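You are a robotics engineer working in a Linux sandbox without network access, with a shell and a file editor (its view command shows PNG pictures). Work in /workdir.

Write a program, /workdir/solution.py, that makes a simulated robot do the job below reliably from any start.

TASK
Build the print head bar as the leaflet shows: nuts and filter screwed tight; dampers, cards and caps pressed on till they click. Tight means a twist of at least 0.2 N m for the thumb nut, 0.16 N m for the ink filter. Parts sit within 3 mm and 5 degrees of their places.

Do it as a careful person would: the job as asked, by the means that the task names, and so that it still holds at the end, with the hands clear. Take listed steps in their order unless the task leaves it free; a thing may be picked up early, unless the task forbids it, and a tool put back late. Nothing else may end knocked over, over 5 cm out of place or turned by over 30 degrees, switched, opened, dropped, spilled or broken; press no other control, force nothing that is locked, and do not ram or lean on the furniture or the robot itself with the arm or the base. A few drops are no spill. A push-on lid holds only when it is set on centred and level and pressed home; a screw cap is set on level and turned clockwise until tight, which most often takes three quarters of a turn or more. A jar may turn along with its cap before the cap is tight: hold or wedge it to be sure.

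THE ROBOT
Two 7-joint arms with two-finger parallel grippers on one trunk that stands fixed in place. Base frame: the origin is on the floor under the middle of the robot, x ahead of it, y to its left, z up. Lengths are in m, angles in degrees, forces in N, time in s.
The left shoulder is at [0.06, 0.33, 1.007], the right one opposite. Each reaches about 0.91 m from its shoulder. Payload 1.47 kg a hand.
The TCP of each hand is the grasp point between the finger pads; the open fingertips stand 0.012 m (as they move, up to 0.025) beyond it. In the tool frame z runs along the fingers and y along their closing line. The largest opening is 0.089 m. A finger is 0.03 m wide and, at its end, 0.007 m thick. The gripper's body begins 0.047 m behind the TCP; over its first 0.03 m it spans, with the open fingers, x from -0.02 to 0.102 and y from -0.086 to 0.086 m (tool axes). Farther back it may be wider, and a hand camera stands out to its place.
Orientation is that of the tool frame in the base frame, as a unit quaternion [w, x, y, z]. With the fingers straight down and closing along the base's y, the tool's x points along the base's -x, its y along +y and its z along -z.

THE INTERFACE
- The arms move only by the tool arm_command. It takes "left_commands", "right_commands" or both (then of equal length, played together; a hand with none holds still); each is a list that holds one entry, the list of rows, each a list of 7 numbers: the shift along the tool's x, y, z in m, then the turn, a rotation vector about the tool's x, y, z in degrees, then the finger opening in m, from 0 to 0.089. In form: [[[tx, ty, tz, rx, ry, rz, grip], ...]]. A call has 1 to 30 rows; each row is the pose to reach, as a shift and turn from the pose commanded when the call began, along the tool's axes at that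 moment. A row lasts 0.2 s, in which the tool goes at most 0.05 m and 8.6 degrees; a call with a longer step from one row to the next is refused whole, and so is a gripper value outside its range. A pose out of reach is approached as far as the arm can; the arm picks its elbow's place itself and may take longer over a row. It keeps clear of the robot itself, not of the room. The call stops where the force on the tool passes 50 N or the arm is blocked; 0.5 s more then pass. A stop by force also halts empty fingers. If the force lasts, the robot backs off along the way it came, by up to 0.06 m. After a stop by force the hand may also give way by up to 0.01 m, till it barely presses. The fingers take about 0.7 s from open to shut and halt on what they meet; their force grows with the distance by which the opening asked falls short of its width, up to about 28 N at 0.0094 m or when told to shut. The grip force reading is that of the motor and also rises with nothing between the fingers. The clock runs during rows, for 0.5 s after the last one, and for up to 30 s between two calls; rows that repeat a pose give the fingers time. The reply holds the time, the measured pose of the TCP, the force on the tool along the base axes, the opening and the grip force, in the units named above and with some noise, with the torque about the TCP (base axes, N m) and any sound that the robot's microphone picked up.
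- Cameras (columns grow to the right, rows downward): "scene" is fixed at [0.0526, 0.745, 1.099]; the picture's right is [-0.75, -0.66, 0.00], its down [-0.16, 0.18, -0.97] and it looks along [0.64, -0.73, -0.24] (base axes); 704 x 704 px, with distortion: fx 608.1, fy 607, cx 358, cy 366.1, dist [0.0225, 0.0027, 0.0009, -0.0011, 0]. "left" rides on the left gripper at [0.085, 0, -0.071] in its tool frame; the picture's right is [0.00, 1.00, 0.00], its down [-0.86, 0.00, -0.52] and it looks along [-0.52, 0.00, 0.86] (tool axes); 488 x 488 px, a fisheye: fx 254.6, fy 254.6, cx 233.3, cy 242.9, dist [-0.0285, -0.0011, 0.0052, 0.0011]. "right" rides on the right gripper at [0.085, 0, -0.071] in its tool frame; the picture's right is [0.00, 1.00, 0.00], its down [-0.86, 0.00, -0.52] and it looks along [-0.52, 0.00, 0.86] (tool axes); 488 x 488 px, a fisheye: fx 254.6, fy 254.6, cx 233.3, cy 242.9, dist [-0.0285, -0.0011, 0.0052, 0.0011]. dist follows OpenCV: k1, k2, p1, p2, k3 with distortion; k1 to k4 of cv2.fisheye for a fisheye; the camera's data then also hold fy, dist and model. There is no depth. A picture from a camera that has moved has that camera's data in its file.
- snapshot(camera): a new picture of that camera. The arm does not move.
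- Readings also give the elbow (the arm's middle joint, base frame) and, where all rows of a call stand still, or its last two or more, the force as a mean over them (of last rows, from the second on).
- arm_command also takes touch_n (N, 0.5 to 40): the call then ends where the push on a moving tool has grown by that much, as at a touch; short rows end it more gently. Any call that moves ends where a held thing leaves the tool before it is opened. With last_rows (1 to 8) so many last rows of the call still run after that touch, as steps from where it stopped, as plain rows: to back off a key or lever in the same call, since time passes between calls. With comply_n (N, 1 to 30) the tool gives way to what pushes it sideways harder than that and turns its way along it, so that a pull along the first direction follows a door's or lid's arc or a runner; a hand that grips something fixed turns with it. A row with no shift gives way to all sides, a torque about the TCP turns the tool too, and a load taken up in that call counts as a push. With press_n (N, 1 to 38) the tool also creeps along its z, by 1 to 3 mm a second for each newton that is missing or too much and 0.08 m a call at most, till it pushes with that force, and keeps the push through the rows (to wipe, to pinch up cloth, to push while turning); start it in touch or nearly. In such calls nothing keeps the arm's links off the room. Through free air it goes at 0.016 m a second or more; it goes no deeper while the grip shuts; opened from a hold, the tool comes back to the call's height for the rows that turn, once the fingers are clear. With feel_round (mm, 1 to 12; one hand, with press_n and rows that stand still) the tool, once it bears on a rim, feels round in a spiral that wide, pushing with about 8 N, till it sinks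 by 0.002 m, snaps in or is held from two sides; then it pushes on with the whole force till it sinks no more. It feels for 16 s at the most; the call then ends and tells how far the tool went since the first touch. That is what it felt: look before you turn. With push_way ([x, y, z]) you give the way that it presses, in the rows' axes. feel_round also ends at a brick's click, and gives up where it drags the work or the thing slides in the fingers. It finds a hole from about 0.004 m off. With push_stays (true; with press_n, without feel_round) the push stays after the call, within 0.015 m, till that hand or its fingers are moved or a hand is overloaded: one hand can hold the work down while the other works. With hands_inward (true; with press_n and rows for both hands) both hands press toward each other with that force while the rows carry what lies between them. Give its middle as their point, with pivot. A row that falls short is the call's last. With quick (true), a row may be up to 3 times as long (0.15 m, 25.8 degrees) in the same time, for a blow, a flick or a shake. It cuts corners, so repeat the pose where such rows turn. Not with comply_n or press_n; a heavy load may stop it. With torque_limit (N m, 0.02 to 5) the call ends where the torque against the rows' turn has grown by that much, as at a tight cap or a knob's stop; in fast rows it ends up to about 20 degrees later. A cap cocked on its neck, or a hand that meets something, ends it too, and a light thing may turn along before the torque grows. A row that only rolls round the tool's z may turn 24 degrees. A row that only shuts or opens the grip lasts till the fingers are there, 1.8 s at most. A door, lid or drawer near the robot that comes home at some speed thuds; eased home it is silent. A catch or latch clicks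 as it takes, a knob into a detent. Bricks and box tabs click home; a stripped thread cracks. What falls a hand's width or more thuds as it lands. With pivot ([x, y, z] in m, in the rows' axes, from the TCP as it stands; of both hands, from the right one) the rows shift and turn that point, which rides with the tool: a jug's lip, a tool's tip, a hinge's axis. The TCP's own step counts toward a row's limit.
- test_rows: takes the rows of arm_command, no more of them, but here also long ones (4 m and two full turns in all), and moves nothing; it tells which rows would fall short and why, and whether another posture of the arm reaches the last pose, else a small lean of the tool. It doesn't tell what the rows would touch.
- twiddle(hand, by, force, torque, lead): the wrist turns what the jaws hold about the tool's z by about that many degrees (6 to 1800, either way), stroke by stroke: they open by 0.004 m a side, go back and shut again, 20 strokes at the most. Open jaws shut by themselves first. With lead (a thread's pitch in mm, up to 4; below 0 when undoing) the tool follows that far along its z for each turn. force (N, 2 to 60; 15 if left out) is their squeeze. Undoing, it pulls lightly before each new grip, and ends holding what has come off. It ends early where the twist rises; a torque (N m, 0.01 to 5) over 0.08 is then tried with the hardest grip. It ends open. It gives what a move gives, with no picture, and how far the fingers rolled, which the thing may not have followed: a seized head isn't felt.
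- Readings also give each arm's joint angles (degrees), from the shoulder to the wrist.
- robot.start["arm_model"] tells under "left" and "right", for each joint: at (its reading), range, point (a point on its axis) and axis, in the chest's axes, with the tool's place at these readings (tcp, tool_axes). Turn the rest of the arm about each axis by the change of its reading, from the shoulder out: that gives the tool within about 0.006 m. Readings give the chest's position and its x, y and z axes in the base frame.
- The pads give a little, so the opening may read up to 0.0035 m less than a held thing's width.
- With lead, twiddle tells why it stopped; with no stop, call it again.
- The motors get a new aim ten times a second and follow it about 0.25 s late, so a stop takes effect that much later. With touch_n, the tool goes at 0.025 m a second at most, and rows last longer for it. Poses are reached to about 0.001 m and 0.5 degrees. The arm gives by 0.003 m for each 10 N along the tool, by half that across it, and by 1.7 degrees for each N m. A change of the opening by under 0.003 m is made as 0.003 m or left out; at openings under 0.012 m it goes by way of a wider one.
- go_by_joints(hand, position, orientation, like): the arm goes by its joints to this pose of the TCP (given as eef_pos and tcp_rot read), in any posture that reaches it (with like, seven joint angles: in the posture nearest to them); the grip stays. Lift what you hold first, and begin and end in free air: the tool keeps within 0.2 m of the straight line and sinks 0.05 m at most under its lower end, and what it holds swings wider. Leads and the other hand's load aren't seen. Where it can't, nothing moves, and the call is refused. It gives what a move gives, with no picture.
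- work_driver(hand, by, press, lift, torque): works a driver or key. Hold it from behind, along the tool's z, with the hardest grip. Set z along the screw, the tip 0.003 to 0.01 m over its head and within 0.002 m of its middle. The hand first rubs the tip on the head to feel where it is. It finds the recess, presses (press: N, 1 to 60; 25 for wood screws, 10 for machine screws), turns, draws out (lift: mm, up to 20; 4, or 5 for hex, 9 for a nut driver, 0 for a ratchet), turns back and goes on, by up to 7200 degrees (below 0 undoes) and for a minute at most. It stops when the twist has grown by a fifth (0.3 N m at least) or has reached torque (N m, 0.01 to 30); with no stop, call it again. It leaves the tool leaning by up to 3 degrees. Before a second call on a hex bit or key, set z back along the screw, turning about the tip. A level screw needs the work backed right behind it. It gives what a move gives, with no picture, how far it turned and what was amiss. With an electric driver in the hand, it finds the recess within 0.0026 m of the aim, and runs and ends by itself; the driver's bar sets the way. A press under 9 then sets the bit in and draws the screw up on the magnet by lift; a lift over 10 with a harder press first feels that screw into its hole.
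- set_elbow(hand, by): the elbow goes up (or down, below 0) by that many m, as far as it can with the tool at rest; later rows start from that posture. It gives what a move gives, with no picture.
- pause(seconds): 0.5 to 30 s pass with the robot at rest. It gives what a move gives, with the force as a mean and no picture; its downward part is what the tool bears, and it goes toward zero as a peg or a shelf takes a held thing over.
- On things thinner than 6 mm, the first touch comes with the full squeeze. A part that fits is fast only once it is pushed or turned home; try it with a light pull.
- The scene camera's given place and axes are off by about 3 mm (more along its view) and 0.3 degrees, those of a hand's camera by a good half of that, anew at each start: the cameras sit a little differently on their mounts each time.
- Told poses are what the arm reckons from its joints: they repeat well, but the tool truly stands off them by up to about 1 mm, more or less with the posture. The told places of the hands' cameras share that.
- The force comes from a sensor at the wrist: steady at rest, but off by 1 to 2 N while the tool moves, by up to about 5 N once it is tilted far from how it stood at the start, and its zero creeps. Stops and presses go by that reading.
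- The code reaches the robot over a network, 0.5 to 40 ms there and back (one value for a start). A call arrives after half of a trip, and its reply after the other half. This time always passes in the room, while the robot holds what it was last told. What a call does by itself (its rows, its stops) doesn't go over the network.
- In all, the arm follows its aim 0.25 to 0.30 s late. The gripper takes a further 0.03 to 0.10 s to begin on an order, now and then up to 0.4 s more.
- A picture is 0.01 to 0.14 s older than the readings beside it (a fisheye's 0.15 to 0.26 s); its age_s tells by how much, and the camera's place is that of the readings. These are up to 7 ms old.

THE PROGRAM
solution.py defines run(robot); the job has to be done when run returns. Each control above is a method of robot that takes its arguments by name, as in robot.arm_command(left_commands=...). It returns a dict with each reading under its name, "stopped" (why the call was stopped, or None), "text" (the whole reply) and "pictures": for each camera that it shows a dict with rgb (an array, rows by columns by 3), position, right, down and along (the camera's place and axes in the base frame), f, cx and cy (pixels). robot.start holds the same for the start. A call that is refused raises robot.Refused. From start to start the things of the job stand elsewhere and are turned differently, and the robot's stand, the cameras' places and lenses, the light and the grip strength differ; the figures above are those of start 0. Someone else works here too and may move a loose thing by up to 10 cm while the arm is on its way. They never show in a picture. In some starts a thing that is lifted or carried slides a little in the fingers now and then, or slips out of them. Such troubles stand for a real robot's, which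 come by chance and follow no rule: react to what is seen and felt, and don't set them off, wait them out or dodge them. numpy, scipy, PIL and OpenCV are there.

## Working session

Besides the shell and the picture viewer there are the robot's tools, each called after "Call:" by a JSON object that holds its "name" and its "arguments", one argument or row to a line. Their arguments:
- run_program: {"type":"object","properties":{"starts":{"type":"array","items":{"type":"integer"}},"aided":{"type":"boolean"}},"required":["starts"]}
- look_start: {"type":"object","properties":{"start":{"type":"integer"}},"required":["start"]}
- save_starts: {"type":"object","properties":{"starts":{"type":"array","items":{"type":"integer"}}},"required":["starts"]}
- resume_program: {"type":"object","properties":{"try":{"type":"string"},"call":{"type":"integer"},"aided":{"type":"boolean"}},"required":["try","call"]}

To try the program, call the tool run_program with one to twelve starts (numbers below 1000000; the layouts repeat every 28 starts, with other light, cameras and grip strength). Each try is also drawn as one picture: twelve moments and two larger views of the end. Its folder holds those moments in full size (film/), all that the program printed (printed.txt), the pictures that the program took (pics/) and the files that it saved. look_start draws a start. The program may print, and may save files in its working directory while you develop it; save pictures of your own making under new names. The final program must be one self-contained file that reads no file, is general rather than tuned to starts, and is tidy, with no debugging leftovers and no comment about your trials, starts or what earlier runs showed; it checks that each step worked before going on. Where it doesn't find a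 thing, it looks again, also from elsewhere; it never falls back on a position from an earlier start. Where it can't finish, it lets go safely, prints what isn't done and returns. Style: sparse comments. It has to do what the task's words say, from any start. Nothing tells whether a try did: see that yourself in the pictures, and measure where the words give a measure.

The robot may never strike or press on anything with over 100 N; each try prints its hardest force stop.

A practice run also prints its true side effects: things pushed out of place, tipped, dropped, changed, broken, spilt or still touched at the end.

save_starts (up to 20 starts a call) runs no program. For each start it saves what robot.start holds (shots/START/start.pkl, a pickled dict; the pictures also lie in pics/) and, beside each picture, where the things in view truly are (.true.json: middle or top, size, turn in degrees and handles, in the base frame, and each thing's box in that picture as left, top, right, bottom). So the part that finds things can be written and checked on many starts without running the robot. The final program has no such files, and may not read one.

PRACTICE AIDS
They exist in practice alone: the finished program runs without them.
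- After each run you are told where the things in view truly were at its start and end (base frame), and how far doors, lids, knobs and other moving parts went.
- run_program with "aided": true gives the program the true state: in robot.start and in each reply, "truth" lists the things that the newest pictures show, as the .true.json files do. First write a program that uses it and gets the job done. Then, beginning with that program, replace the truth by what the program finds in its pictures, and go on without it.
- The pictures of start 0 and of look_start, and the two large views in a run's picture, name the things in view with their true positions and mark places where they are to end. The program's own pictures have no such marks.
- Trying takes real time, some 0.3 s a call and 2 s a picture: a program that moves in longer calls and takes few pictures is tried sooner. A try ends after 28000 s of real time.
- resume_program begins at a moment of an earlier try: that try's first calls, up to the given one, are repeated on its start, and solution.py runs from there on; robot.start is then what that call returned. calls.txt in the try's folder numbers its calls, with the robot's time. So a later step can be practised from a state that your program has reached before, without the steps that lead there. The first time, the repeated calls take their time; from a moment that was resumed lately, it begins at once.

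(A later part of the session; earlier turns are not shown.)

```bash
cd /workdir/dev; cat world.py
```

```text
from vis import *  #local


# ---------------------------------------------------------------- the things of the job (mm, z up from the foot)

DECK, MANIFOLD, SOCKET = 26.5, 48.7, 37.4
PORT_X, SOCKET_X, ROW_X, STUD_Y = -57.8, 52.9, 17.4, 118.0
HEAD_SLOTS = [(ROW_X, -22), (ROW_X, 66), (-ROW_X, -66), (-ROW_X, 22)]
SOCKET_YS = (66, 22, -22, -66)
PORT_YS = dict(blue=-85, red=-45, purple=-5, orange=35, yellow=85)


def plate_solids():
    solids = [box(25.5, 189, DECK, DECK + 2, 'green', SOCKET_X), box(23.6, 209, DECK, MANIFOLD, 'dark', PORT_X),
              box(147.5, 269.5, DECK - 8, DECK, 'steel', edges=False), box(147.5, 269.5, DECK, DECK + 0.02, 'steel')]
    solids += [box(14.9, 46.7, DECK, DECK + 0.05, 'slot', x, y) for x, y in HEAD_SLOTS]
    for y in SOCKET_YS:
        solids += [box(10.9, 36, DECK + 2, SOCKET, 'socket', SOCKET_X, y),
                   box(3.5, 26.4, SOCKET, SOCKET + 0.05, 'dark', SOCKET_X, y)]
    for colour in ('blue', 'red', 'purple', 'orange'):
        solids.append(drum([(MANIFOLD, 20.8), (MANIFOLD + 0.05, 20.8)], colour, PORT_X, PORT_YS[colour]))
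    for colour, size, height, shade in (('blue', 5, 9, 'steel'), ('red', 5, 9, 'steel'), ('yellow', 9, 8, 'steel'),
                                        ('purple', 14, 0.1, 'black'), ('orange', 12, 0.1, 'black')):
        solids.append(drum([(MANIFOLD, size), (MANIFOLD + height, size)], shade, PORT_X, PORT_YS[colour], False))
    for y in (-STUD_Y, STUD_Y):
        solids += [drum([(DECK, 14), (DECK + 3.6, 14)], 'steel', 0, y, False),
                   drum([(DECK, 5.5), (DECK + 19.5, 5.5)], 'steel', 0, y, False)]
    return solids


def knob(foot, foot_colour, z0, z1, size, bevel, colour, foot_shows=True):
    return [drum([(z0, size - 2.5), (z0 + 1.3, size), (z1 - bevel, size), (z1, size - 2 * bevel)], colour),
            drum([(0, foot), (z0, foot)], foot_colour, edges=foot_shows)]


class Kind:
    """A kind of part. The jaws close along its y, on `width`, with their tips `grip` above its foot.
    `key` is a point of its first solid to look for; `rack` is what it stands in, `lift` above the bench."""

    def __init__(self, name, solids, width, grip, key, yaws=(0,), rack=(), lift=0.0, play=7):
        self.name, self.solids, self.rack, self.yaws = name, solids, list(rack), list(yaws)
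        self.width, self.grip, self.lift, self.play = width / 1000, grip / 1000, lift / 1000, play / 1000
        self.key = np.array(key) / 1000
        self.round = len(self.yaws) == 1
        self.corners = np.vstack([s.corners for s in solids])
        self.half = np.abs(self.corners[:, :2]).max(0)
        self.height = self.corners[:, 2].max()


HALF_TURN = range(-90, 90, 5)
PLATE = Kind('base plate', plate_solids(), 0, 0, (SOCKET_X, 0, DECK + 2), range(-30, 30, 2))
HEAD = Kind('print head', [drum([(37.2, 4.4), (43.7, 4.4), (44.7, 3.4)], 'white'), box(17.4, 45.6, 27, 37.2, 'black'),
                           box(17.4, 45.6, 16.3, 27, 'black', edges=False), box(25.6, 51.8, 16.25, 16.3, 'steel'),
                           box(25.6, 51.8, 12.7, 16.25, 'rack', edges=False), box(13, 45, 0, 12.7, 'ochre', edges=False)],
            46, 24.5, (0, 0, 43), HALF_TURN, [box(40, 80, -6, 8, 'rack', edges=False)], 6, 4)
BRIDGE = Kind('clamp bridge',
              [Solid([(a * x, b * 7.5, z) for a in (-1, 1) for b in (-1, 1) for x, z in ((90, 7), (50, 33.5))], 'red'),
               box(255, 15, 0, 7, 'red')], 15, 24.5, (0, 0, 33), range(-90, 90, 2), play=6)
NUT = Kind('thumb nut', knob(13.4, 'brass', 16, 29.3, 25.5, 1.6, 'brass'), 25, 17, (0, 0, 28))
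DAMPER = Kind('ink damper', [drum([(20.6, 13.2), (23.9, 13.2), (24.6, 11.8)], 'black'),
                             drum([(0, 15.9), (20, 15.9), (20.6, 14.7)], 'white')], 16, 8, (0, 0, 24.5))
CARD = Kind('driver card', [box(3.1, 35.8, 8.4, 47.6, 'card'), box(9.2, 22.5, 22, 43, 'card'),
                            box(12.1, 19.7, 24, 42.6, 'steel'), box(1.6, 24, 0, 8.4, 'ochre', edges=False)],
            36.3, 32, (0, 0, 47), HALF_TURN, [box(36, 66, -6, 8, 'rack', edges=False)], 6, 2.5)
BLUE_CAP = Kind('blue cap', knob(14, 'steel', 10, 28, 17.4, 1.7, 'blue', False), 17.5, 13, (0, 0, 26))
RED_CAP = Kind('red cap', knob(14, 'steel', 10, 28, 17.4, 1.7, 'red', False), 17.5, 13, (0, 0, 26))
HOLDER = [drum([(-6, 44), (14, 44)], 'rack', edges=False)]
SENSOR = Kind('level sensor', knob(12, 'steel', 21.2, 40, 16.4, 1.4, 'purple', False), 16.5, 25, (0, 0, 38),
              rack=HOLDER, lift=6)
HEATER = Kind('ink heater', knob(10, 'dark', 21.4, 43.8, 14.6, 1.3, 'orange', False), 15, 26, (0, 0, 42),
              rack=HOLDER, lift=6)
FILTER = Kind('ink filter', knob(23, 'black', 6, 41.3, 29.4, 3.7, 'yellow'), 29.5, 18, (0, 0, 39))
PARTS = HEAD, BRIDGE, NUT, DAMPER, CARD, BLUE_CAP, RED_CAP, SENSOR, HEATER, FILTER


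class Thing:
    def __init__(self, kind, T, quality=1.0):
        self.kind, self.T, self.quality = kind, T, quality

    @property
    def at(self):
        return self.T[:3, 3]

    @property
    def body(self):
        return self.kind.solids + self.kind.rack * bool(self.at[2] < TABLE_Z + 0.008), self.T

    def overlaps(self, other):
        return any((np.abs(apply(inv(a.T), b.at)[:2]) < a.kind.half + 0.8 * b.kind.half.min()).all()
                   for a, b in ((self, other), (other, self)))


class Seat:
    """A part's place on the plate. It enters `depth` above it, and is pressed (N) or twisted (N m) home."""

    def __init__(self, kind, x, y, z, depth, force=0, torque=0):
        self.kind, self.T = kind, flat(x / 1000, y / 1000, z / 1000, 90 * (kind is BRIDGE))
        self.depth, self.force, self.torque = depth / 1000, force, torque
        self.filled = False


def leaflet():
    """The seats in the order of the leaflet's steps."""
    return ([Seat(HEAD, x, y, DECK - 12.7, 12.7) for x, y in HEAD_SLOTS]
            + [Seat(BRIDGE, 0, 0, DECK + 3.6, 22)]
            + [Seat(NUT, 0, y, DECK + 10.6, 12, torque=0.3) for y in (STUD_Y, -STUD_Y)]
            + [Seat(DAMPER, x, y, DECK + 24.5, 7.5, 20) for x, y in HEAD_SLOTS]
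            + [Seat(CARD, SOCKET_X, y, SOCKET - 8.6, 8.6, 20) for y in SOCKET_YS]
            + [Seat(BLUE_CAP, PORT_X, PORT_YS['blue'], MANIFOLD, 9, 20),
               Seat(RED_CAP, PORT_X, PORT_YS['red'], MANIFOLD, 9, 20),
               Seat(SENSOR, PORT_X, PORT_YS['purple'], MANIFOLD - 21, 21),
               Seat(HEATER, PORT_X, PORT_YS['orange'], MANIFOLD - 21, 21),
               Seat(FILTER, PORT_X, PORT_YS['yellow'], MANIFOLD, 9, torque=0.24)])


def fingertip(opening):
    """How far the fingertips stand beyond the TCP."""
    return 0.0248 - 0.056 + np.sqrt(0.056 ** 2 - (opening / 2 - 0.0085) ** 2)


def fingers(opening):
    tip, w, solids = 1000 * fingertip(opening), 500 * opening + 0.05, []
    for s in (1, -1):
        solids += [box(30, 5.8, tip - 42, tip, 'pad', 0, s * (w + 4.36)),
                   box(29.4, 1.46, tip - 41, tip, 'pad', 0, s * (w + 0.73)),
                   box(15.3, 6.55, tip - 42, tip - 10.1, 'pad', 0, s * (w + 10.53)),
                   box(28, 44, tip - 75, tip - 36, 'pad', 0, s * (w + 22), edges=False)]
    return solids


def clearance(tool, opening, bodies):
    """The least distance between the fingers and these bodies, on the way straight down to a pose."""
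    tip, w = fingertip(opening), opening / 2
    points = [(x * half, s * (w + y), tip - z)
              for half, ys, zs in ((0.015, (0, 0.0073), (0, 0.005, 0.01, 0.016, 0.023, 0.03, 0.04)),
                                   (0.0077, (0.0138,), (0.01, 0.016, 0.023, 0.03, 0.04)))
              for x in np.linspace(-1, 1, 9) for y in ys for z in zs for s in (-1, 1)]
    points = np.vstack([apply(tool, points) + UP * h for h in (0, 0.008)])
    least = 0.05
    for solids, T in bodies:
        local, centre = apply(inv(T), points), apply(inv(T), tool[:3, 3])
        for s in solids:
            if np.linalg.norm(centre - s.middle) < s.radius + w + 0.05:
                least = min(least, (local @ s.planes[:, :3].T + s.planes[:, 3]).max(1).min())
    return least


def detect(view, kind, others, plate=None, near=None, within=0.0, most=6):
    """The things of this kind that a picture shows standing on the bench."""
    x, y = np.meshgrid(np.arange(0.46, 0.88, 0.002), np.arange(-0.56, 0.56, 0.002))
    spots = np.stack([x.ravel(), y.ravel(), np.full(x.size, TABLE_Z + kind.lift)], 1)
    if near is not None:
        spots = spots[np.linalg.norm(spots[:, :2] - near[:2], axis=1) < within]
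    if plate is not None:
        spots = spots[(np.abs(apply(inv(plate), spots)[:, :2]) > PLATE.half + 0.004).any(1)]
    if len(spots):
        pixels = view.project(spots + kind.key * UP)
        spots = spots[view.shows(pixels) & resembles(view.sample(pixels), kind.solids[0].colour)]
    if not len(spots):
        return []
    rest = pose(kind.key * (-1, -1, 0))
    score, yaw = sweep(view, kind.solids, rest, others, spots, kind.yaws, kind.rack)
    found = []
    for _ in range(most):
        k = score.argmax()
        if score[k] < 0.2:
            break
        T = flat(*spots[k], yaw[k]) @ rest
        around = [(kind.rack, T), *others]
        T, shown = fit(view, kind.solids, T, around, (3, 3, 0, 0, 0, 0 if kind.round else 5))
        alike = likeness(view, kind.solids, T, around)
        found.append(Thing(kind, T, shown * np.sqrt(alike)))
        found[-1].parts = shown, alike, score[k]  #dev
        score[np.linalg.norm(spots - spots[k], axis=1) < 0.016] = -1
    return found


def calibrate(views, plate):
    """The camera's true mount and the plate's pose, from views that show the plate and the fingers."""
    prior = np.r_[[0.003] * 3, [0.004] * 3, 0.005, 0.005, 0.001, 0.02, [0.0003] * 3 * len(views)]
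    x = np.zeros(len(prior))

    def poses(v):
        for view, slack in zip(views, v[10:].reshape(-1, 3)):
            view.remount(twist(v[:6]))
            yield pose(slack) @ plate @ twist(np.r_[v[6:9], 0, 0, v[9]])
            yield view.tool

    def misfit(v):
        return np.concatenate([o.misfit(T, e) for o, T, e in zip(outlines, poses(v), edges)])

    for reach in (9, 6, 4, 3, 2):
        now = list(poses(x))
        outlines = []
        for view, T in zip(views, now[::2]):
            outlines += [Outline(view, PLATE.solids, T, [view.hand]), Outline(view, *view.hand, [(PLATE.solids, T)])]
        edges, weights = zip(*[o.search(T, reach) for o, T in zip(outlines, now)])
        x = solve(misfit, np.concatenate(weights), x, prior, reach / 3)
    shown = np.mean(np.concatenate(weights) * (np.abs(misfit(x)) < 1))
    return twist(x[:6]), plate @ twist(np.r_[x[6:9], 0, 0, x[9]]), shown
```

```bash
cd /workdir/dev; cat arm.py devtools.py devmain.py build.py
```

```text
from world import *  #local


# ---------------------------------------------------------------- the arms

SHOULDER = dict(left=np.array([0.06, 0.33, 1.007]), right=np.array([0.06, -0.33, 1.007]))
POSTURE = [20, 30, -15, 95, 5, 50, 0]
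OPEN = 0.089


def attitude(heading, lean):
    """Fingers down, the camera toward `heading`, the fingertips leaning that way by `lean`."""
    return turn('z', heading) @ turn('y', -lean) @ np.diag([1.0, -1.0, -1.0])


def heading_of(T):
    return float(np.degrees(np.arctan2(T[0, 1], -T[1, 1])))


def raised(T, height):
    return pose(UP * height) @ T


class Arm:
    def __init__(self, robot, side):
        self.robot, self.side = robot, side
        self.sign = 1 if side == 'left' else -1
        self.mount, self.skew, self.grip = np.eye(4), np.zeros(6), OPEN
        self.read(robot.start)

    def read(self, reply):
        w, x, y, z = reply[self.side + '_tcp_rot']
        self.told = pose(reply[self.side + '_eef_pos'], Rotation.from_quat([x, y, z, w]).as_matrix())
        self.tool = self.told @ twist(self.skew)
        self.force = np.array(reply[self.side + '_ft_force'])
        self.opening = reply[self.side + '_opening']
        self.joints = reply[self.side + '_joint angles']
        trace(self, reply)  #dev
        return reply

    def stretch(self, T):
        """The distance from shoulder to wrist that a tool pose needs; the arm is straight at 0.648 m."""
        w = T[:3, 3] - 0.247 * T[:3, 2] - SHOULDER[self.side]
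        along = w @ T[:3, 2]
        return np.hypot(along, np.linalg.norm(w - along * T[:3, 2]) - 0.076)

    def command(self, rows, **options):
        rows = [[*map(float, row), float(self.grip)] for row in rows]
        return self.read(self.robot.arm_command(**{self.side + '_commands': [rows]}, **options))

    def rows(self, path, step):
        """Rows through the poses of `path`, in steps of at most `step` m."""
        rows, here, base = [], self.tool, inv(self.tool)
        for goal in path:
            shift = goal[:3, 3] - here[:3, 3]
            swing = Rotation.from_matrix(here[:3, :3].T @ goal[:3, :3]).as_rotvec()
            n = int(max(np.linalg.norm(shift) / step, np.degrees(np.linalg.norm(swing)) / 8)) + 1
            for k in range(1, n + 1):
                T = base @ pose(here[:3, 3] + shift * k / n, here[:3, :3] @ Rotation.from_rotvec(swing * k / n).as_matrix())
                rows.append(np.r_[T[:3, 3], Rotation.from_matrix(T[:3, :3]).as_rotvec(degrees=True)])
            here = goal
        return rows

    def move(self, *path, step=0.04, grip=None, settle=1, **options):
        self.grip = self.grip if grip is None else grip
        rows = self.rows(path, step)
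        if len(rows) + settle > 30:
            if len(path) > 1:
                self.move(*path[:-1], step=step, **options)
            else:
                self.command(rows[:len(rows) // 2][:30], **options)
            return self.move(path[-1], step=step, settle=settle, **options)
        return self.command(rows + rows[-1:] * settle, **options)

    def jaws(self, opening):
        self.grip = float(np.clip(opening, 0, OPEN))
        return self.command([np.zeros(6)])

    def swing_to(self, T):
        """Go by the joints, into the usual posture."""
        x, y, z, w = Rotation.from_matrix(T[:3, :3]).as_quat()
        self.read(self.robot.go_by_joints(hand=self.side, position=T[:3, 3].tolist(), orientation=[w, x, y, z],
                                          like=POSTURE))

    def look(self):
        view = View(self.robot.snapshot(camera=self.side)['pictures'][self.side], self.mount)
        view.hand = (fingers(self.opening), view.tool)
        self.tool = view.tool
        self.skew = 0.6 * self.skew + 0.4 * untwist(inv(self.told) @ view.tool)
        keep(self, view)  #dev
        return view
import pickle, time, os
np.set_printoptions(precision=2, suppress=True, linewidth=200)
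_log = open('log.txt', 'w', buffering=1)
_views = []
class _N: calls = 0; pics = 0; clock = 0
def note(*a): print(*a, file=_log)
def _extra(r):
    keys = ('clock', 'left_', 'right_', 'chest', 'left joints', 'right joints')
    return ' | '.join(l for l in r['text'].split('\n') if not l.startswith(keys))
def trace(arm, r):
    T = arm.tool
    _N.clock = r.get('clock', 0)
    note(f"    [{_N.calls}] t={_N.clock} {arm.side[0]} p={(T[:3,3]*1000).round(1)} F={arm.force} M={r[arm.side+'_wrist_torque']} w={arm.opening*1000:.1f} g={r[arm.side+'_gripper_force']} j={np.round(arm.joints).astype(int)}", r['stopped'] or '', _extra(r))
def keep(arm, view):
    _views.append(dict(n=_N.pics, call=_N.calls, side=arm.side, mount=arm.mount.copy(), opening=arm.opening, told=arm.told.copy()))
    note(f'    [{_N.calls}] picture {_N.pics}')
    _N.pics += 1
    pickle.dump(_views, open('views.pkl', 'wb'))
class Counted:
    def __init__(s, robot): s._r = robot; s.start = robot.start; s.Refused = robot.Refused
    def __getattr__(s, k):
        f = getattr(s._r, k)
        def g(**kw):
            _N.calls += 1
            return f(**kw)
        return g
def ps(T): return f'{(T[:3,3]*1000).round(1)} yaw {yaw_of(T):.1f} tilt {np.degrees(np.arccos(min(1,abs(T[2,2])))):.1f}'
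def ds(T): v = untwist(T); return f'{(v[:3]*1000).round(2)} {np.degrees(v[3:]).round(1)}'
def mark(view_tag, **kw): _views[-1].setdefault('marks', []).append((view_tag, kw)); pickle.dump(_views, open('views.pkl', 'wb'))
KINDS = {k.name: k for k in PARTS}
class _Stop(Exception): pass
def _state(job):
    return dict(plate=job.plate, loose=[(t.kind.name, t.T, t.quality) for t in job.loose], filled=[s.filled for s in job.seats],
                arms=[(a.mount, a.skew, a.grip) for a in job.arms], busy=job.busy.side if job.busy else None)
_states = {}
def save_state(job, arm=None, seat=None, held=None, goal=None):
    _states[_N.calls] = dict(_state(job), side=arm and arm.side, seat=seat and job.seats.index(seat), held=held, goal=goal)
    pickle.dump(_states, open('states.pkl', 'wb')); note(f'  STATE {_N.calls}')
def begin(job, seat):
    k = job.seats.index(seat)
    note(f'==== seat {k} {seat.kind.name} t={_N.clock}'); save_state(job)
    if k >= CTL.get('until', 99): raise _Stop
def run(robot):
    robot = Counted(robot)
    job = Job(robot)
    try:
        if 'resume' in CTL:
            import glob
            folder, call = CTL['resume']
            st = pickle.load(open(glob.glob(f'/workdir/runs/{folder}*')[0] + '/states.pkl', 'rb'))[call]
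            _N.calls = call
            job.plate = st['plate']; job.loose = [Thing(KINDS[n], *r) for n, *r in st['loose']]
            for s, f in zip(job.seats, st['filled']): s.filled = f
            for a, (m, sk, g) in zip(job.arms, st['arms']):
                a.mount, a.skew, a.grip = m, sk, g
                if a.side == st['busy']: job.busy = a
                a.read(robot.pause(seconds=0.5))
            if 'hook' in CTL: globals()[CTL['hook']](job, st)
        else:
            job.get_ready()
        job.work()
    except _Stop: pass
    except Exception:
        import traceback; note(traceback.format_exc()); print(traceback.format_exc()[-600:])
import sys,re,os
mode=sys.argv[1]; ctl=sys.argv[2] if len(sys.argv)>2 else '{}'
out=[]
files=['vis.py','world.py','arm.py','job.py'] if mode=='final' else ['vis.py','devtools.py','world.py','arm.py','job.py','devmain.py']+sys.argv[3:]
for f in files:
    for l in open('/workdir/dev/'+f):
        if l.rstrip().endswith('#local'): continue
        if mode=='final' and l.rstrip().endswith('#dev'): continue
        out.append(l)
if mode!='final': out.append(f'\nCTL = {ctl}\n')
s=re.sub(r'\n{4,}','\n\n\n',''.join(out))
compile(s,'solution.py','exec')
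open('/workdir/solution.py','w').write(s)
```

```bash
cd /workdir/dev; cat job.py
```

```text
from arm import *  #local


# ---------------------------------------------------------------- the job

REACH = 0.632
HOVER = 0.04


class Setback(Exception):
    """A step did not work and is to be tried anew."""


class Grasp:
    """How a part is held: the hand leans by `lean`, the part's axis lies `shift` toward the camera."""

    def __init__(self, kind, lean, shift):
        self.kind, self.lean, self.shift = kind, lean, shift
        self.hand = pose((-shift, 0, kind.grip), attitude(0, lean)) @ pose((0, 0, -fingertip(kind.width)))

    def on(self, T, heading):
        """The tool's pose on a part, turned as near to `heading` as the part's shape allows."""
        by = heading - yaw_of(T)
        return T @ flat(0, 0, 0, by if self.kind.round else 180 * round(by / 180)) @ self.hand


class Job:
    def __init__(self, robot):
        self.robot = robot
        self.arms = Arm(robot, 'left'), Arm(robot, 'right')
        self.seats, self.loose, self.plate = leaflet(), [], None
        self.busy = None

    # ------------------------------------------------------------ what is where

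    def built(self):
        return [(PLATE.solids, self.plate)] + [(s.kind.solids, self.plate @ s.T) for s in self.seats if s.filled]

    def bodies(self, but=None):
        return self.built() + [thing.body for thing in self.loose if thing is not but]

    def scan(self, view, near=None, within=0.0):
        """Update the list of loose things from a picture."""
        around = [view.hand, *self.built()]
        kinds = [kind for kind in PARTS if any(s.kind is kind and not s.filled for s in self.seats)]
        found = [thing for kind in kinds for thing in detect(view, kind, around, self.plate, near, within)]
        fresh = []
        for thing in sorted(found, key=lambda t: -t.quality):
            if thing.quality > 0.5 and not any(thing.overlaps(other) for other in fresh):
                fresh.append(thing)
        for old in self.loose[:]:
            rivals = [thing for thing in fresh if thing.overlaps(old)]
            if any(t.kind is not old.kind and t.quality < old.quality for t in rivals):
                fresh = [thing for thing in fresh if thing not in rivals]
            elif rivals:
                self.loose.remove(old)
        self.loose += fresh
        note('  scan:', '; '.join(f'{t.kind.name} {(t.at[:2]*1000).round(1)} {yaw_of(t.T):.0f} q{t.quality:.2f}' for t in fresh))  #dev
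        mark('scan', things=[(t.kind.name, t.T) for t in fresh])  #dev
        return fresh

    def survey(self, arm):
        for x, y, lean in ((0.54, 0.27, 10), (0.67, 0.31, 20)):
            self.travel(arm, pose((x, y * arm.sign, 0.92), attitude(0, lean)), OPEN)
            self.scan(arm.look())

    def get_ready(self):
        for arm in self.arms[::-1]:
            arm.swing_to(pose((0.60, 0.33 * arm.sign, 0.96), attitude(0, 20)))
        for arm in self.arms[::-1]:
            views = []
            for x, y, z, heading, lean, opening in ((0.63, 0, 0.90, 0, 20, OPEN), (0.66, 0.05, 0.88, -60, 15, 0.04),
                                                    (0.66, -0.02, 0.88, 60, 10, 0.065)):
                self.travel(arm, pose((x, y * arm.sign, z), attitude(heading * arm.sign, lean)), opening)
                views.append(arm.look())
            if self.plate is None:
                self.plate = detect(views[0], PLATE, [views[0].hand], most=1)[0].T
            arm.mount, self.plate, shown = calibrate(views, self.plate)
            note('calibrated', ds(arm.mount), ps(self.plate), shown)  #dev
            self.scan(views[0])
            self.survey(arm)

    # ------------------------------------------------------------ moving about

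    def park(self, arm):
        self.travel(arm, pose((0.58, 0.40 * arm.sign, 0.96), attitude(0, 15)))

    def travel(self, arm, goal, grip=None, load=None):
        """Go to a pose over whatever stands between; `load` is the held kind and its pose in the hand."""
        if self.busy not in (None, arm):
            other, self.busy = self.busy, None
            self.park(other)
        self.busy = arm
        start = arm.tool
        line = np.linspace(start[:3, 3], goal[:3, 3], 40)[:, :2]
        reach = 0.05 if load is None else max(0.05, load[0].half.max() + 0.02)
        top = TABLE_Z + 0.056
        for solids, T in self.bodies() if self.plate is not None else []:
            corners = apply(T, np.vstack([s.corners for s in solids]))
            near = np.linalg.norm(corners[:, None, :2] - line, axis=2).min(1) < reach
            top = max(top, corners[near, 2].max(initial=0))
        below = 0.032 if load is None else max(0.032, start[2, 3] - (start @ load[1])[2, 3])
        path = [raised(T, max(0.0, top + below + 0.012 - T[2, 3])) for T in (start, goal)]
        if abs(heading_of(start) - heading_of(goal)) > 150:
            path.insert(1, pose((path[0][:3, 3] + path[1][:3, 3]) / 2, attitude(0, 15)))
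        if path[0][2, 3] > start[2, 3] + 0.002:
            arm.move(path[0], step=0.02, settle=0)
        arm.move(*path[1:], grip=grip)
        if path[-1][2, 3] > goal[2, 3] + 0.002:
            arm.move(goal, step=0.012)

    # ------------------------------------------------------------ picking up

    def plan(self, arm, thing, goal, upright):
        """The best grasp that reaches both the thing and its goal: (cost, grasp, pick pose, goal heading)."""
        kind, best = thing.kind, None
        others = self.bodies(but=thing)
        heading = -90 * arm.sign if kind is BRIDGE else 0
        for lean in (0,) if upright else range(0, 45, 5):
            for shift in (0,) if upright else (0, 0.003, -0.003, 0.006, -0.006, 0.009, -0.009):
                grasp = Grasp(kind, lean, shift)
                there = grasp.on(goal, heading)
                if max(arm.stretch(there), arm.stretch(raised(there, HOVER))) > REACH:
                    continue
                base = 0.02 * lean + 100 * abs(shift)
                base += 2000 * max(0.0, 0.002 - clearance(there, kind.width + 0.001, self.built()))
                for pick in range(-75, 76, 15) if kind.round else (heading,):
                    here = grasp.on(thing.T, pick)
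                    cost = base + 0.01 * abs(pick - heading)
                    if (best and cost >= best[0]) or arm.stretch(here) > REACH:
                        continue
                    cost += 1000 * max(0.0, 0.004 - clearance(here, kind.width + 2 * kind.play, others))
                    if not best or cost < best[0]:
                        best = cost, grasp, here, heading
        return best

    @staticmethod
    def lookout(thing, here):
        """A pose over a grasp from which the camera looks nearly straight down on the thing."""
        T = pose((*here[:2, 3], TABLE_Z + 0.098), here[:3, :3])
        ahead = unit(here[:3, 0] * (1, 1, 0))
        return pose(ahead * (0.02 - ahead @ ((T @ MOUNT)[:3, 3] - thing.at))) @ T

    def sight(self, arm, thing):
        """Look for a thing where it was last seen and around there."""
        view = arm.look()
        self.loose.remove(thing)
        same = [t for t in self.scan(view, thing.at, 0.12) if t.kind is thing.kind]
        if not same:
            raise Setback(f'the {thing.kind.name} is not where it was')
        return min(same, key=lambda t: np.linalg.norm(t.at - thing.at))

    def pick(self, arm, thing, goal, upright):
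        """Take a thing; gives the grasp, the thing's pose in the hand and the heading for its goal."""
        kind = thing.kind
        for attempt in range(4):
            plan = self.plan(arm, thing, goal, upright)
            if plan is None:
                raise Setback(f'the {kind.name} is out of reach')
            _, grasp, here, heading = plan
            note('plan', round(plan[0], 2), grasp.lean, grasp.shift, ps(here), round(heading_of(here)), round(arm.stretch(here), 3))  #dev
            lookout = self.lookout(thing, here)
            off = untwist(inv(arm.tool) @ lookout)
            if attempt and np.linalg.norm(off[:3]) < 0.025 and np.linalg.norm(off[3:]) < 0.6:
                break
            self.travel(arm, lookout, kind.width + 2 * kind.play)
            thing = self.sight(arm, thing)
        arm.move(raised(here, lookout[2, 3] - here[2, 3]), raised(here, kind.height - kind.grip + 0.012), step=0.015)
        if arm.move(here, step=0.003, touch_n=6)['stopped']:
            arm.move(raised(here, HOVER), step=0.012)
            raise Setback(f'the fingers met something beside the {kind.name}')
        view = arm.look()  #dev
        T, shown = fit(view, kind.solids, thing.T, [view.hand, (kind.rack, thing.T), *self.bodies(but=thing)], (2, 2, 0, 0, 0, 0 if kind.round else 2))  #dev
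        note('before closing', ds(inv(thing.T) @ T), shown, 'tool off', ds(inv(here) @ arm.tool))  #dev
        arm.jaws(0)
        view = arm.look()
        if abs(arm.opening + 0.001 - kind.width) > 0.003:
            arm.jaws(kind.width + 2 * kind.play)
            arm.move(raised(here, HOVER), step=0.012)
            raise Setback(f'the jaws missed the {kind.name}')
        held = inv(arm.tool) @ here @ inv(grasp.hand)
        T, shown = fit(view, kind.solids, arm.tool @ held, [view.hand, (kind.rack, thing.T), *self.bodies(but=thing)],
                       (1, 1, 0, 0, 0, 0 if kind.round else 1))
        note('in hand', ds(inv(arm.tool @ held) @ T), shown)  #dev
        mark('in hand', things=[(kind.name, T)])  #dev
        held = inv(arm.tool) @ T
        self.loose.remove(thing)
        arm.move(raised(arm.tool, 0.02), step=0.004, settle=0)
        self.check_hold(arm, kind)
        return grasp, held, heading

    def check_hold(self, arm, kind):
        if arm.opening < kind.width - 0.005:
            raise Setback(f'the {kind.name} slipped out of the fingers')

    # ------------------------------------------------------------ putting in

    def aim(self, arm, seat, held, heading, height):
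        """Look at the plate and the held part; gives the part's pose in the hand and the tool's pose when it is home."""
        kind, view = seat.kind, arm.look()
        T, shown = fit(view, kind.solids, arm.tool @ held, [view.hand, *self.built()],
                       (1, 0.5, 0.3, 0.3, 0.5, 0 if kind.round else 0.5))
        note('held', ds(inv(arm.tool @ held) @ T), shown)  #dev
        plate, seen = fit(view, PLATE.solids, self.plate, [view.hand, (kind.solids, T), *self.built()[1:]],
                          (1, 1, 0.5, 0, 0, 0.2), seat.T[:3, 3])
        note('plate', ds(inv(self.plate @ seat.T) @ plate @ seat.T), seen)  #dev
        mark('aim', things=[(kind.name, T), (PLATE.name, plate)])  #dev
        held = inv(arm.tool) @ T
        return held, self.home(plate @ seat.T, kind, held, heading)

    @staticmethod
    def home(T, kind, held, heading):
        tool = T @ inv(held)
        by = (heading - heading_of(tool) + 180) % 360 - 180
        return T @ flat(0, 0, 0, by if kind.round else 180 * round(by / 180)) @ inv(held)

    def press(self, arm, force, rows=6, **options):
        down = (-UP @ arm.tool[:3, :3]).tolist()
        return arm.command([np.zeros(6)] * rows, press_n=force, push_way=down, **options)

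    def insert(self, arm, seat, held, heading):
        kind, over = seat.kind, seat.depth + 0.004
        self.travel(arm, raised(self.home(self.plate @ seat.T, kind, held, heading), over), load=(kind, held))
        self.check_hold(arm, kind)
        for _ in range(2):
            held, goal = self.aim(arm, seat, held, heading, over)
            off = (arm.tool @ held - goal @ held)[:2, 3]
            note('off', off * 1000, ds(inv(raised(goal, over)) @ arm.tool))  #dev
            if np.linalg.norm(off) < 0.0006:
                break
            arm.move(raised(goal, over))
        save_state(self, arm, seat, held, goal)  #dev
        h = lambda: (arm.tool[2, 3] - goal[2, 3]) * 1000
        arm.move(raised(goal, -0.002), step=0.001, touch_n=3)
        note('height', h(), ds(inv(goal) @ arm.tool))  #dev
        arm.look()  #dev
        if not seat.torque and h() > 1000 * seat.depth - 2:
            self.press(arm, 8, 4, feel_round=3)
            note('felt', h(), ds(inv(goal) @ arm.tool))  #dev
        if seat.force:
            for f in (8, 14, 20, 26):
                r = self.press(arm, f, 10)
                note('pressed', f, h())  #dev
                if 'click' in r['text']: break
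        if seat.torque:
            self.press(arm, 3, 6)
            note('pressed', h())  #dev
            for _ in range(2):
                arm.read(self.robot.twiddle(hand=arm.side, by=1440, force=20, torque=seat.torque, lead=1.0))
                note('screwed', h())  #dev
        arm.look()  #dev
        arm.jaws(kind.width + 2 * min(kind.play, 0.003))
        arm.move(raised(arm.tool, 0.035), step=0.008)
        arm.look()  #dev
        seat.filled = True

    def set_down(self, arm, kind, held, heading, spot):
        goal = self.home(spot, kind, held, heading)
        self.travel(arm, raised(goal, 0.008), load=(kind, held))
        arm.move(raised(goal, -0.002), step=0.0012, touch_n=3)
        arm.jaws(kind.width + 2 * kind.play)
        arm.move(raised(arm.tool, 0.035), step=0.008)
        self.loose.append(Thing(kind, spot))

    def free_spot(self, kind):
        """A clear place on the bench in front of the plate, which both arms reach."""
        spots = [flat(x, y, TABLE_Z) for x in (0.55, 0.525) for y in (0, 0.03, -0.03, 0.06, -0.06)]
        hand = Grasp(kind, 0, 0).hand
        return max(spots, key=lambda T: min(0.02, clearance(T @ hand, kind.width, self.bodies())))

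    def fill(self, seat):
        kind, goal, upright = seat.kind, self.plate @ seat.T, bool(seat.torque)
        things = [t for t in self.loose if t.kind is kind]
        if not things:
            for arm in self.arms:
                self.survey(arm)
            raise Setback(f'no {kind.name} in sight')
        thing = min(things, key=lambda t: np.linalg.norm(t.at - goal[:3, 3]))
        nearer = self.arms[int(thing.at[1] < 0)]
        plans = [(plan[0] + (arm is not nearer), k) for k, arm in enumerate(self.arms)
                 for plan in [self.plan(arm, thing, goal, upright)] if plan]
        if plans:
            arm = self.arms[min(plans)[1]]
            _, held, heading = self.pick(arm, thing, goal, upright)
            self.insert(arm, seat, held, heading)
        else:
            spot = self.free_spot(kind)
            _, held, heading = self.pick(nearer, thing, spot, False)
            self.set_down(nearer, kind, held, heading, spot)

    def work(self):
        for seat in self.seats:
            for _ in range(6):
                if seat.filled:
                    break
                try:
                    begin(self, seat)  #dev
                    self.fill(seat)
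                except Setback as trouble:
                    note('SETBACK', trouble)  #dev
                    pass


def run(robot):
    job = Job(robot)
    job.get_ready()
    job.work()
```

View /workdir/runs/014_start2/film.png

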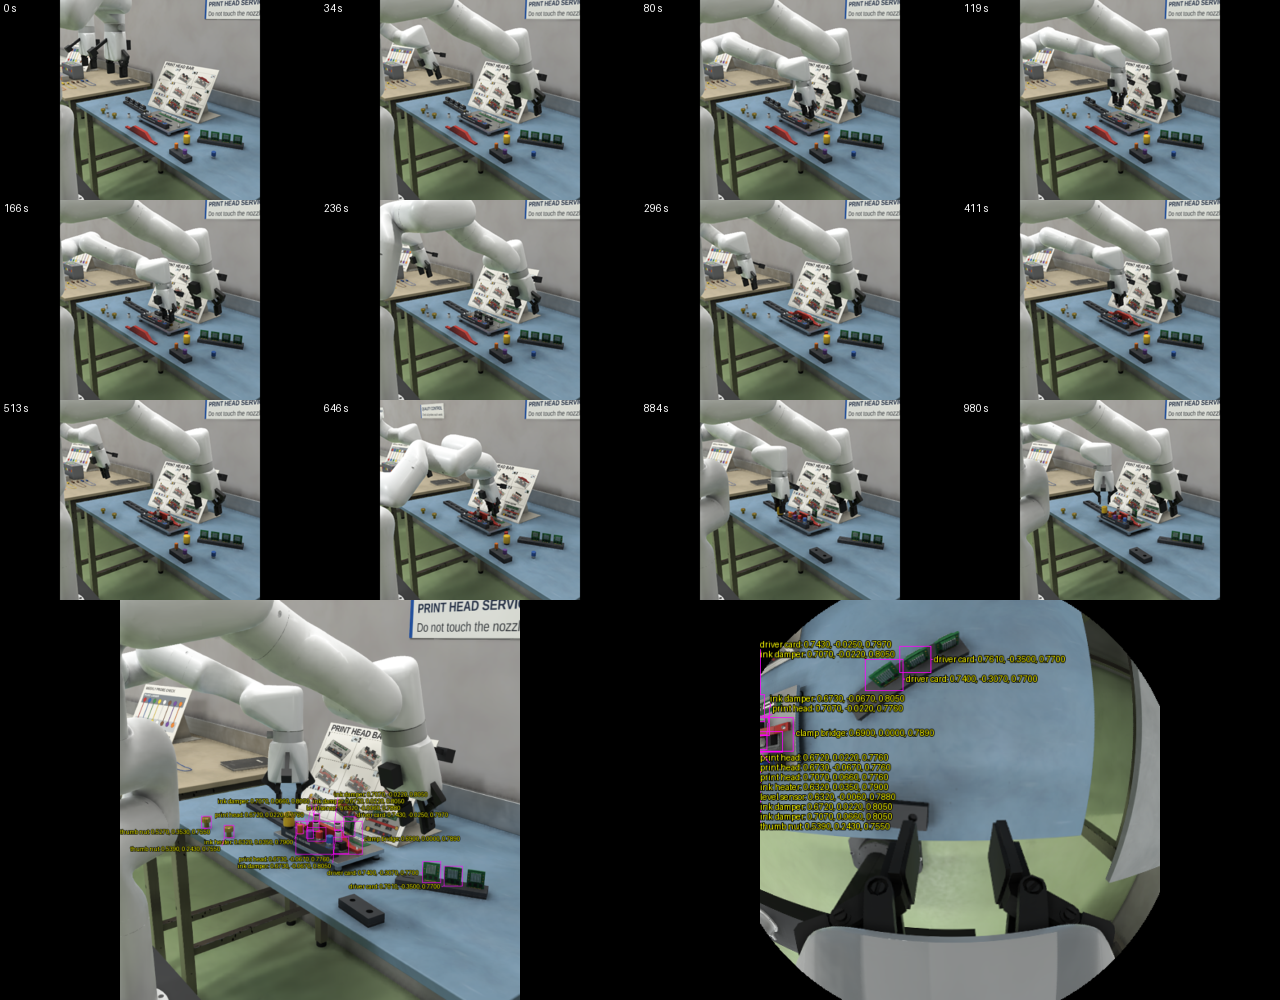

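```bash
cd /workdir/dev; cat ev.py evs.py t1.py sh.py lg.sh pc.sh; ls /workdir/runs; ls /workdir/shots | head -50 | tr '\n' ' '; cat /workdir/runs/014_start2/printed.txt | head -40
```

```text
# ev.py RUN... : detection quality on the pictures that were scanned
from t1 import *
import sys,collections,re
from multiprocessing import Pool
def one(a):
    run,n,P,filled=a; v=run_views(run)(n); seats=leaflet()
    around=[v.hand,(PLATE.solids,P)]+[(s.kind.solids,P@s.T) for s,f in zip(seats,filled) if f]
    return [(n,k.name,t.at,yaw_of(t.T),t.quality,t.parts) for k in PARTS for t in detect(v,k,around,P)]
if __name__=='__main__':
  for run in sys.argv[1:]:
    d=glob.glob(f'/workdir/runs/{run}*')[0]; info=pickle.load(open(d+'/views.pkl','rb')); st=pickle.load(open(d+'/states.pkl','rb'))
    jobs=[]
    for i in info:
        if any(t=='scan' for t,_ in i.get('marks',[])):
            s=st[max([c for c in st if c<=i['call']],default=min(st))]; jobs.append((run,i['n'],s['plate'],s['filled']))
    res=sum(Pool(2).map(one,jobs),[]); pickle.dump(res,open(f'/tmp/ev_{run}.pkl','wb'))
    groups=[]
    for r in sorted(res,key=lambda r:-r[4]):
        if r[4]<0.35: break
        for g in groups:
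            if g[0][1]==r[1] and np.linalg.norm(g[0][2]-r[2])<0.006: g.append(r); break
        else: groups.append([r])
    for g in sorted(groups,key=lambda g:g[0][1]):
        if g[0][4]<0.48: continue
        q=np.array([r[4] for r in g]); at=np.array([r[2] for r in g])*1000
        print(f"{g[0][1]:13s}{np.median(at,0)[:2].round(1)} sd{at.std(0)[:2].round(1)} n={len(g)} q={q.max():.2f}/{np.median(q):.2f}/{q.min():.2f} best pic {g[0][0]} {np.round(g[0][5],2)} low:",[(r[0],round(r[4],2)) for r in g if r[4]<.5][:4] if len(g)>3 else '')
# evs.py RUN pic:kind[:k] ... overlays of detections from ev.py
from t1 import *
import sys
run=sys.argv[1]; res=pickle.load(open(f'/tmp/ev_{run}.pkl','rb')); G=run_views(run); K={k.name:k for k in PARTS}; ims=[]
for a in sys.argv[2:]:
    n,name,*k=a.split(':'); r=sorted([r for r in res if r[0]==int(n) and name in r[1]],key=lambda r:-r[4])[int(k[0]) if k else 0]
    v=G(int(n)); T=flat(*r[2],r[3]); kind=K[r[1]]
    ims.append(overlay(v,[(Outline(v,kind.solids,T,[v.hand,(kind.rack,T)],2),T)],4,90,f'{a} {np.round(r[5],2)}',gamma=.7))
mont(ims,4)
from dv import *
from world import *
import pickle,time
def run_views(run):
    d=glob.glob(f'/workdir/runs/{run}*')[0]
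    info=pickle.load(open(d+'/views.pkl','rb'))
    fs=[f for f in sorted(glob.glob(d+'/pics/*.png')) if '/000_' not in f]
    def get(n,mount=None):
        v=View(load(fs[n]),info[n]['mount'] if mount is None else mount); v.side=info[n]['side']; v.hand=(fingers(info[n]['opening']),v.tool); v.info=info[n]; return v
    return get
def ps(T): return f'{(T[:3,3]*1000).round(1)} {yaw_of(T):.1f}'
if __name__=='__main__':
    G=run_views('012')
    for base in (0,12):
        vs=[G(base+k) for k in range(3)]
        t=time.time(); f=detect(vs[0],PLATE,[vs[0].hand],most=1); print(time.time()-t,[(ps(a[0]),a[1:]) for a in f])
        t=time.time(); M,P,sh=calibrate(vs,f[0][0]); print(time.time()-t,M[:3,3]*1000,Rotation.from_matrix(M[:3,:3]).as_rotvec(degrees=True),ps(P),sh)
        for n in (0,3,4):
            v=G(base+n,M); print('view',n)
            for k in (HEAD,BRIDGE,NUT,DAMPER,CARD,BLUE_CAP,RED_CAP,SENSOR,HEATER,FILTER):
                t=time.time(); f=detect(v,k,[v.hand,(PLATE.solids,P)],P); print(' ',k.name,f'{time.time()-t:.1f}s','; '.join(ps(a[0])+' %.2f %.2f %.2f'%a[1:] for a in f if a[1]*a[2]>.2))
# sh.py RUN cols scale n[:tagindex] ... : pictures with the marked fits
from t1 import *
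import sys
K={k.name:k for k in PARTS+(PLATE,)}
run,cols,S=sys.argv[1],int(sys.argv[2]),float(sys.argv[3]); G=run_views(run); ims=[]
crop=None
for a in sys.argv[4:]:
    if ',' in a: crop=tuple(map(int,a.split(','))); continue
    v=G(int(a.rstrip('-'))); items=[]
    for tag,kw in ([] if a.endswith('-') else v.info.get('marks',[])):
        B=[(K[n].solids,T) for n,T in kw['things']]
        for i,b in enumerate(B): items.append((Outline(v,*b,[v.hand]+B[:i]+B[i+1:]),b[1]))
    s=int(np.ceil(S)); im=overlay(v,items,s,crop or (0,0,488,400),'',gamma=.65)
    ims.append(lab(cv2.resize(im,None,fx=S/s,fy=S/s,interpolation=cv2.INTER_AREA),f"{a} call {v.info['call']}"))
mont(ims,cols)
#!/bin/bash
# lg.sh RUN FROM TO : calls FROM..TO of the log, shortened
awk -v a=$2 -v b=$3 '/^    \[/{n=substr($1,2)+0} n>=a&&n<=b' /workdir/runs/$1*/log.txt | sed -E 's/ j=\[[^]]*\]//; s/the commanded pose[^|]*//g; s/  +/ /g; s/stopped in (row [0-9]+) \([a-z]+ hand\): /\1 /g; s/the force on the tool changed by as much as was asked/TOUCH/g; s/([0-9]\.[0-9]{2})[0-9]+/\1/g' | cut -c1-${4:-300}
#!/bin/bash
# pc.sh RUN call... : picture numbers of these calls
r=$1; shift; for c in "$@"; do grep -h "^    \[$c\] picture" /workdir/runs/$r*/log.txt | awk '{printf "%s ",$3}'; done
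003_start2
004_start0
005_start0
006_start0
007_start0
008_start27
009_start100
009_start1001
009_start27
009_start8
010_start27
011_start100
011_start1001
011_start8
012_start3
013_start3
014_start0
014_start2
0 1 10 11 12 13 14 15 16 17 18 19 2 20 21 22 23 24 25 26 27 3 4 5 6 7 8 9 
```

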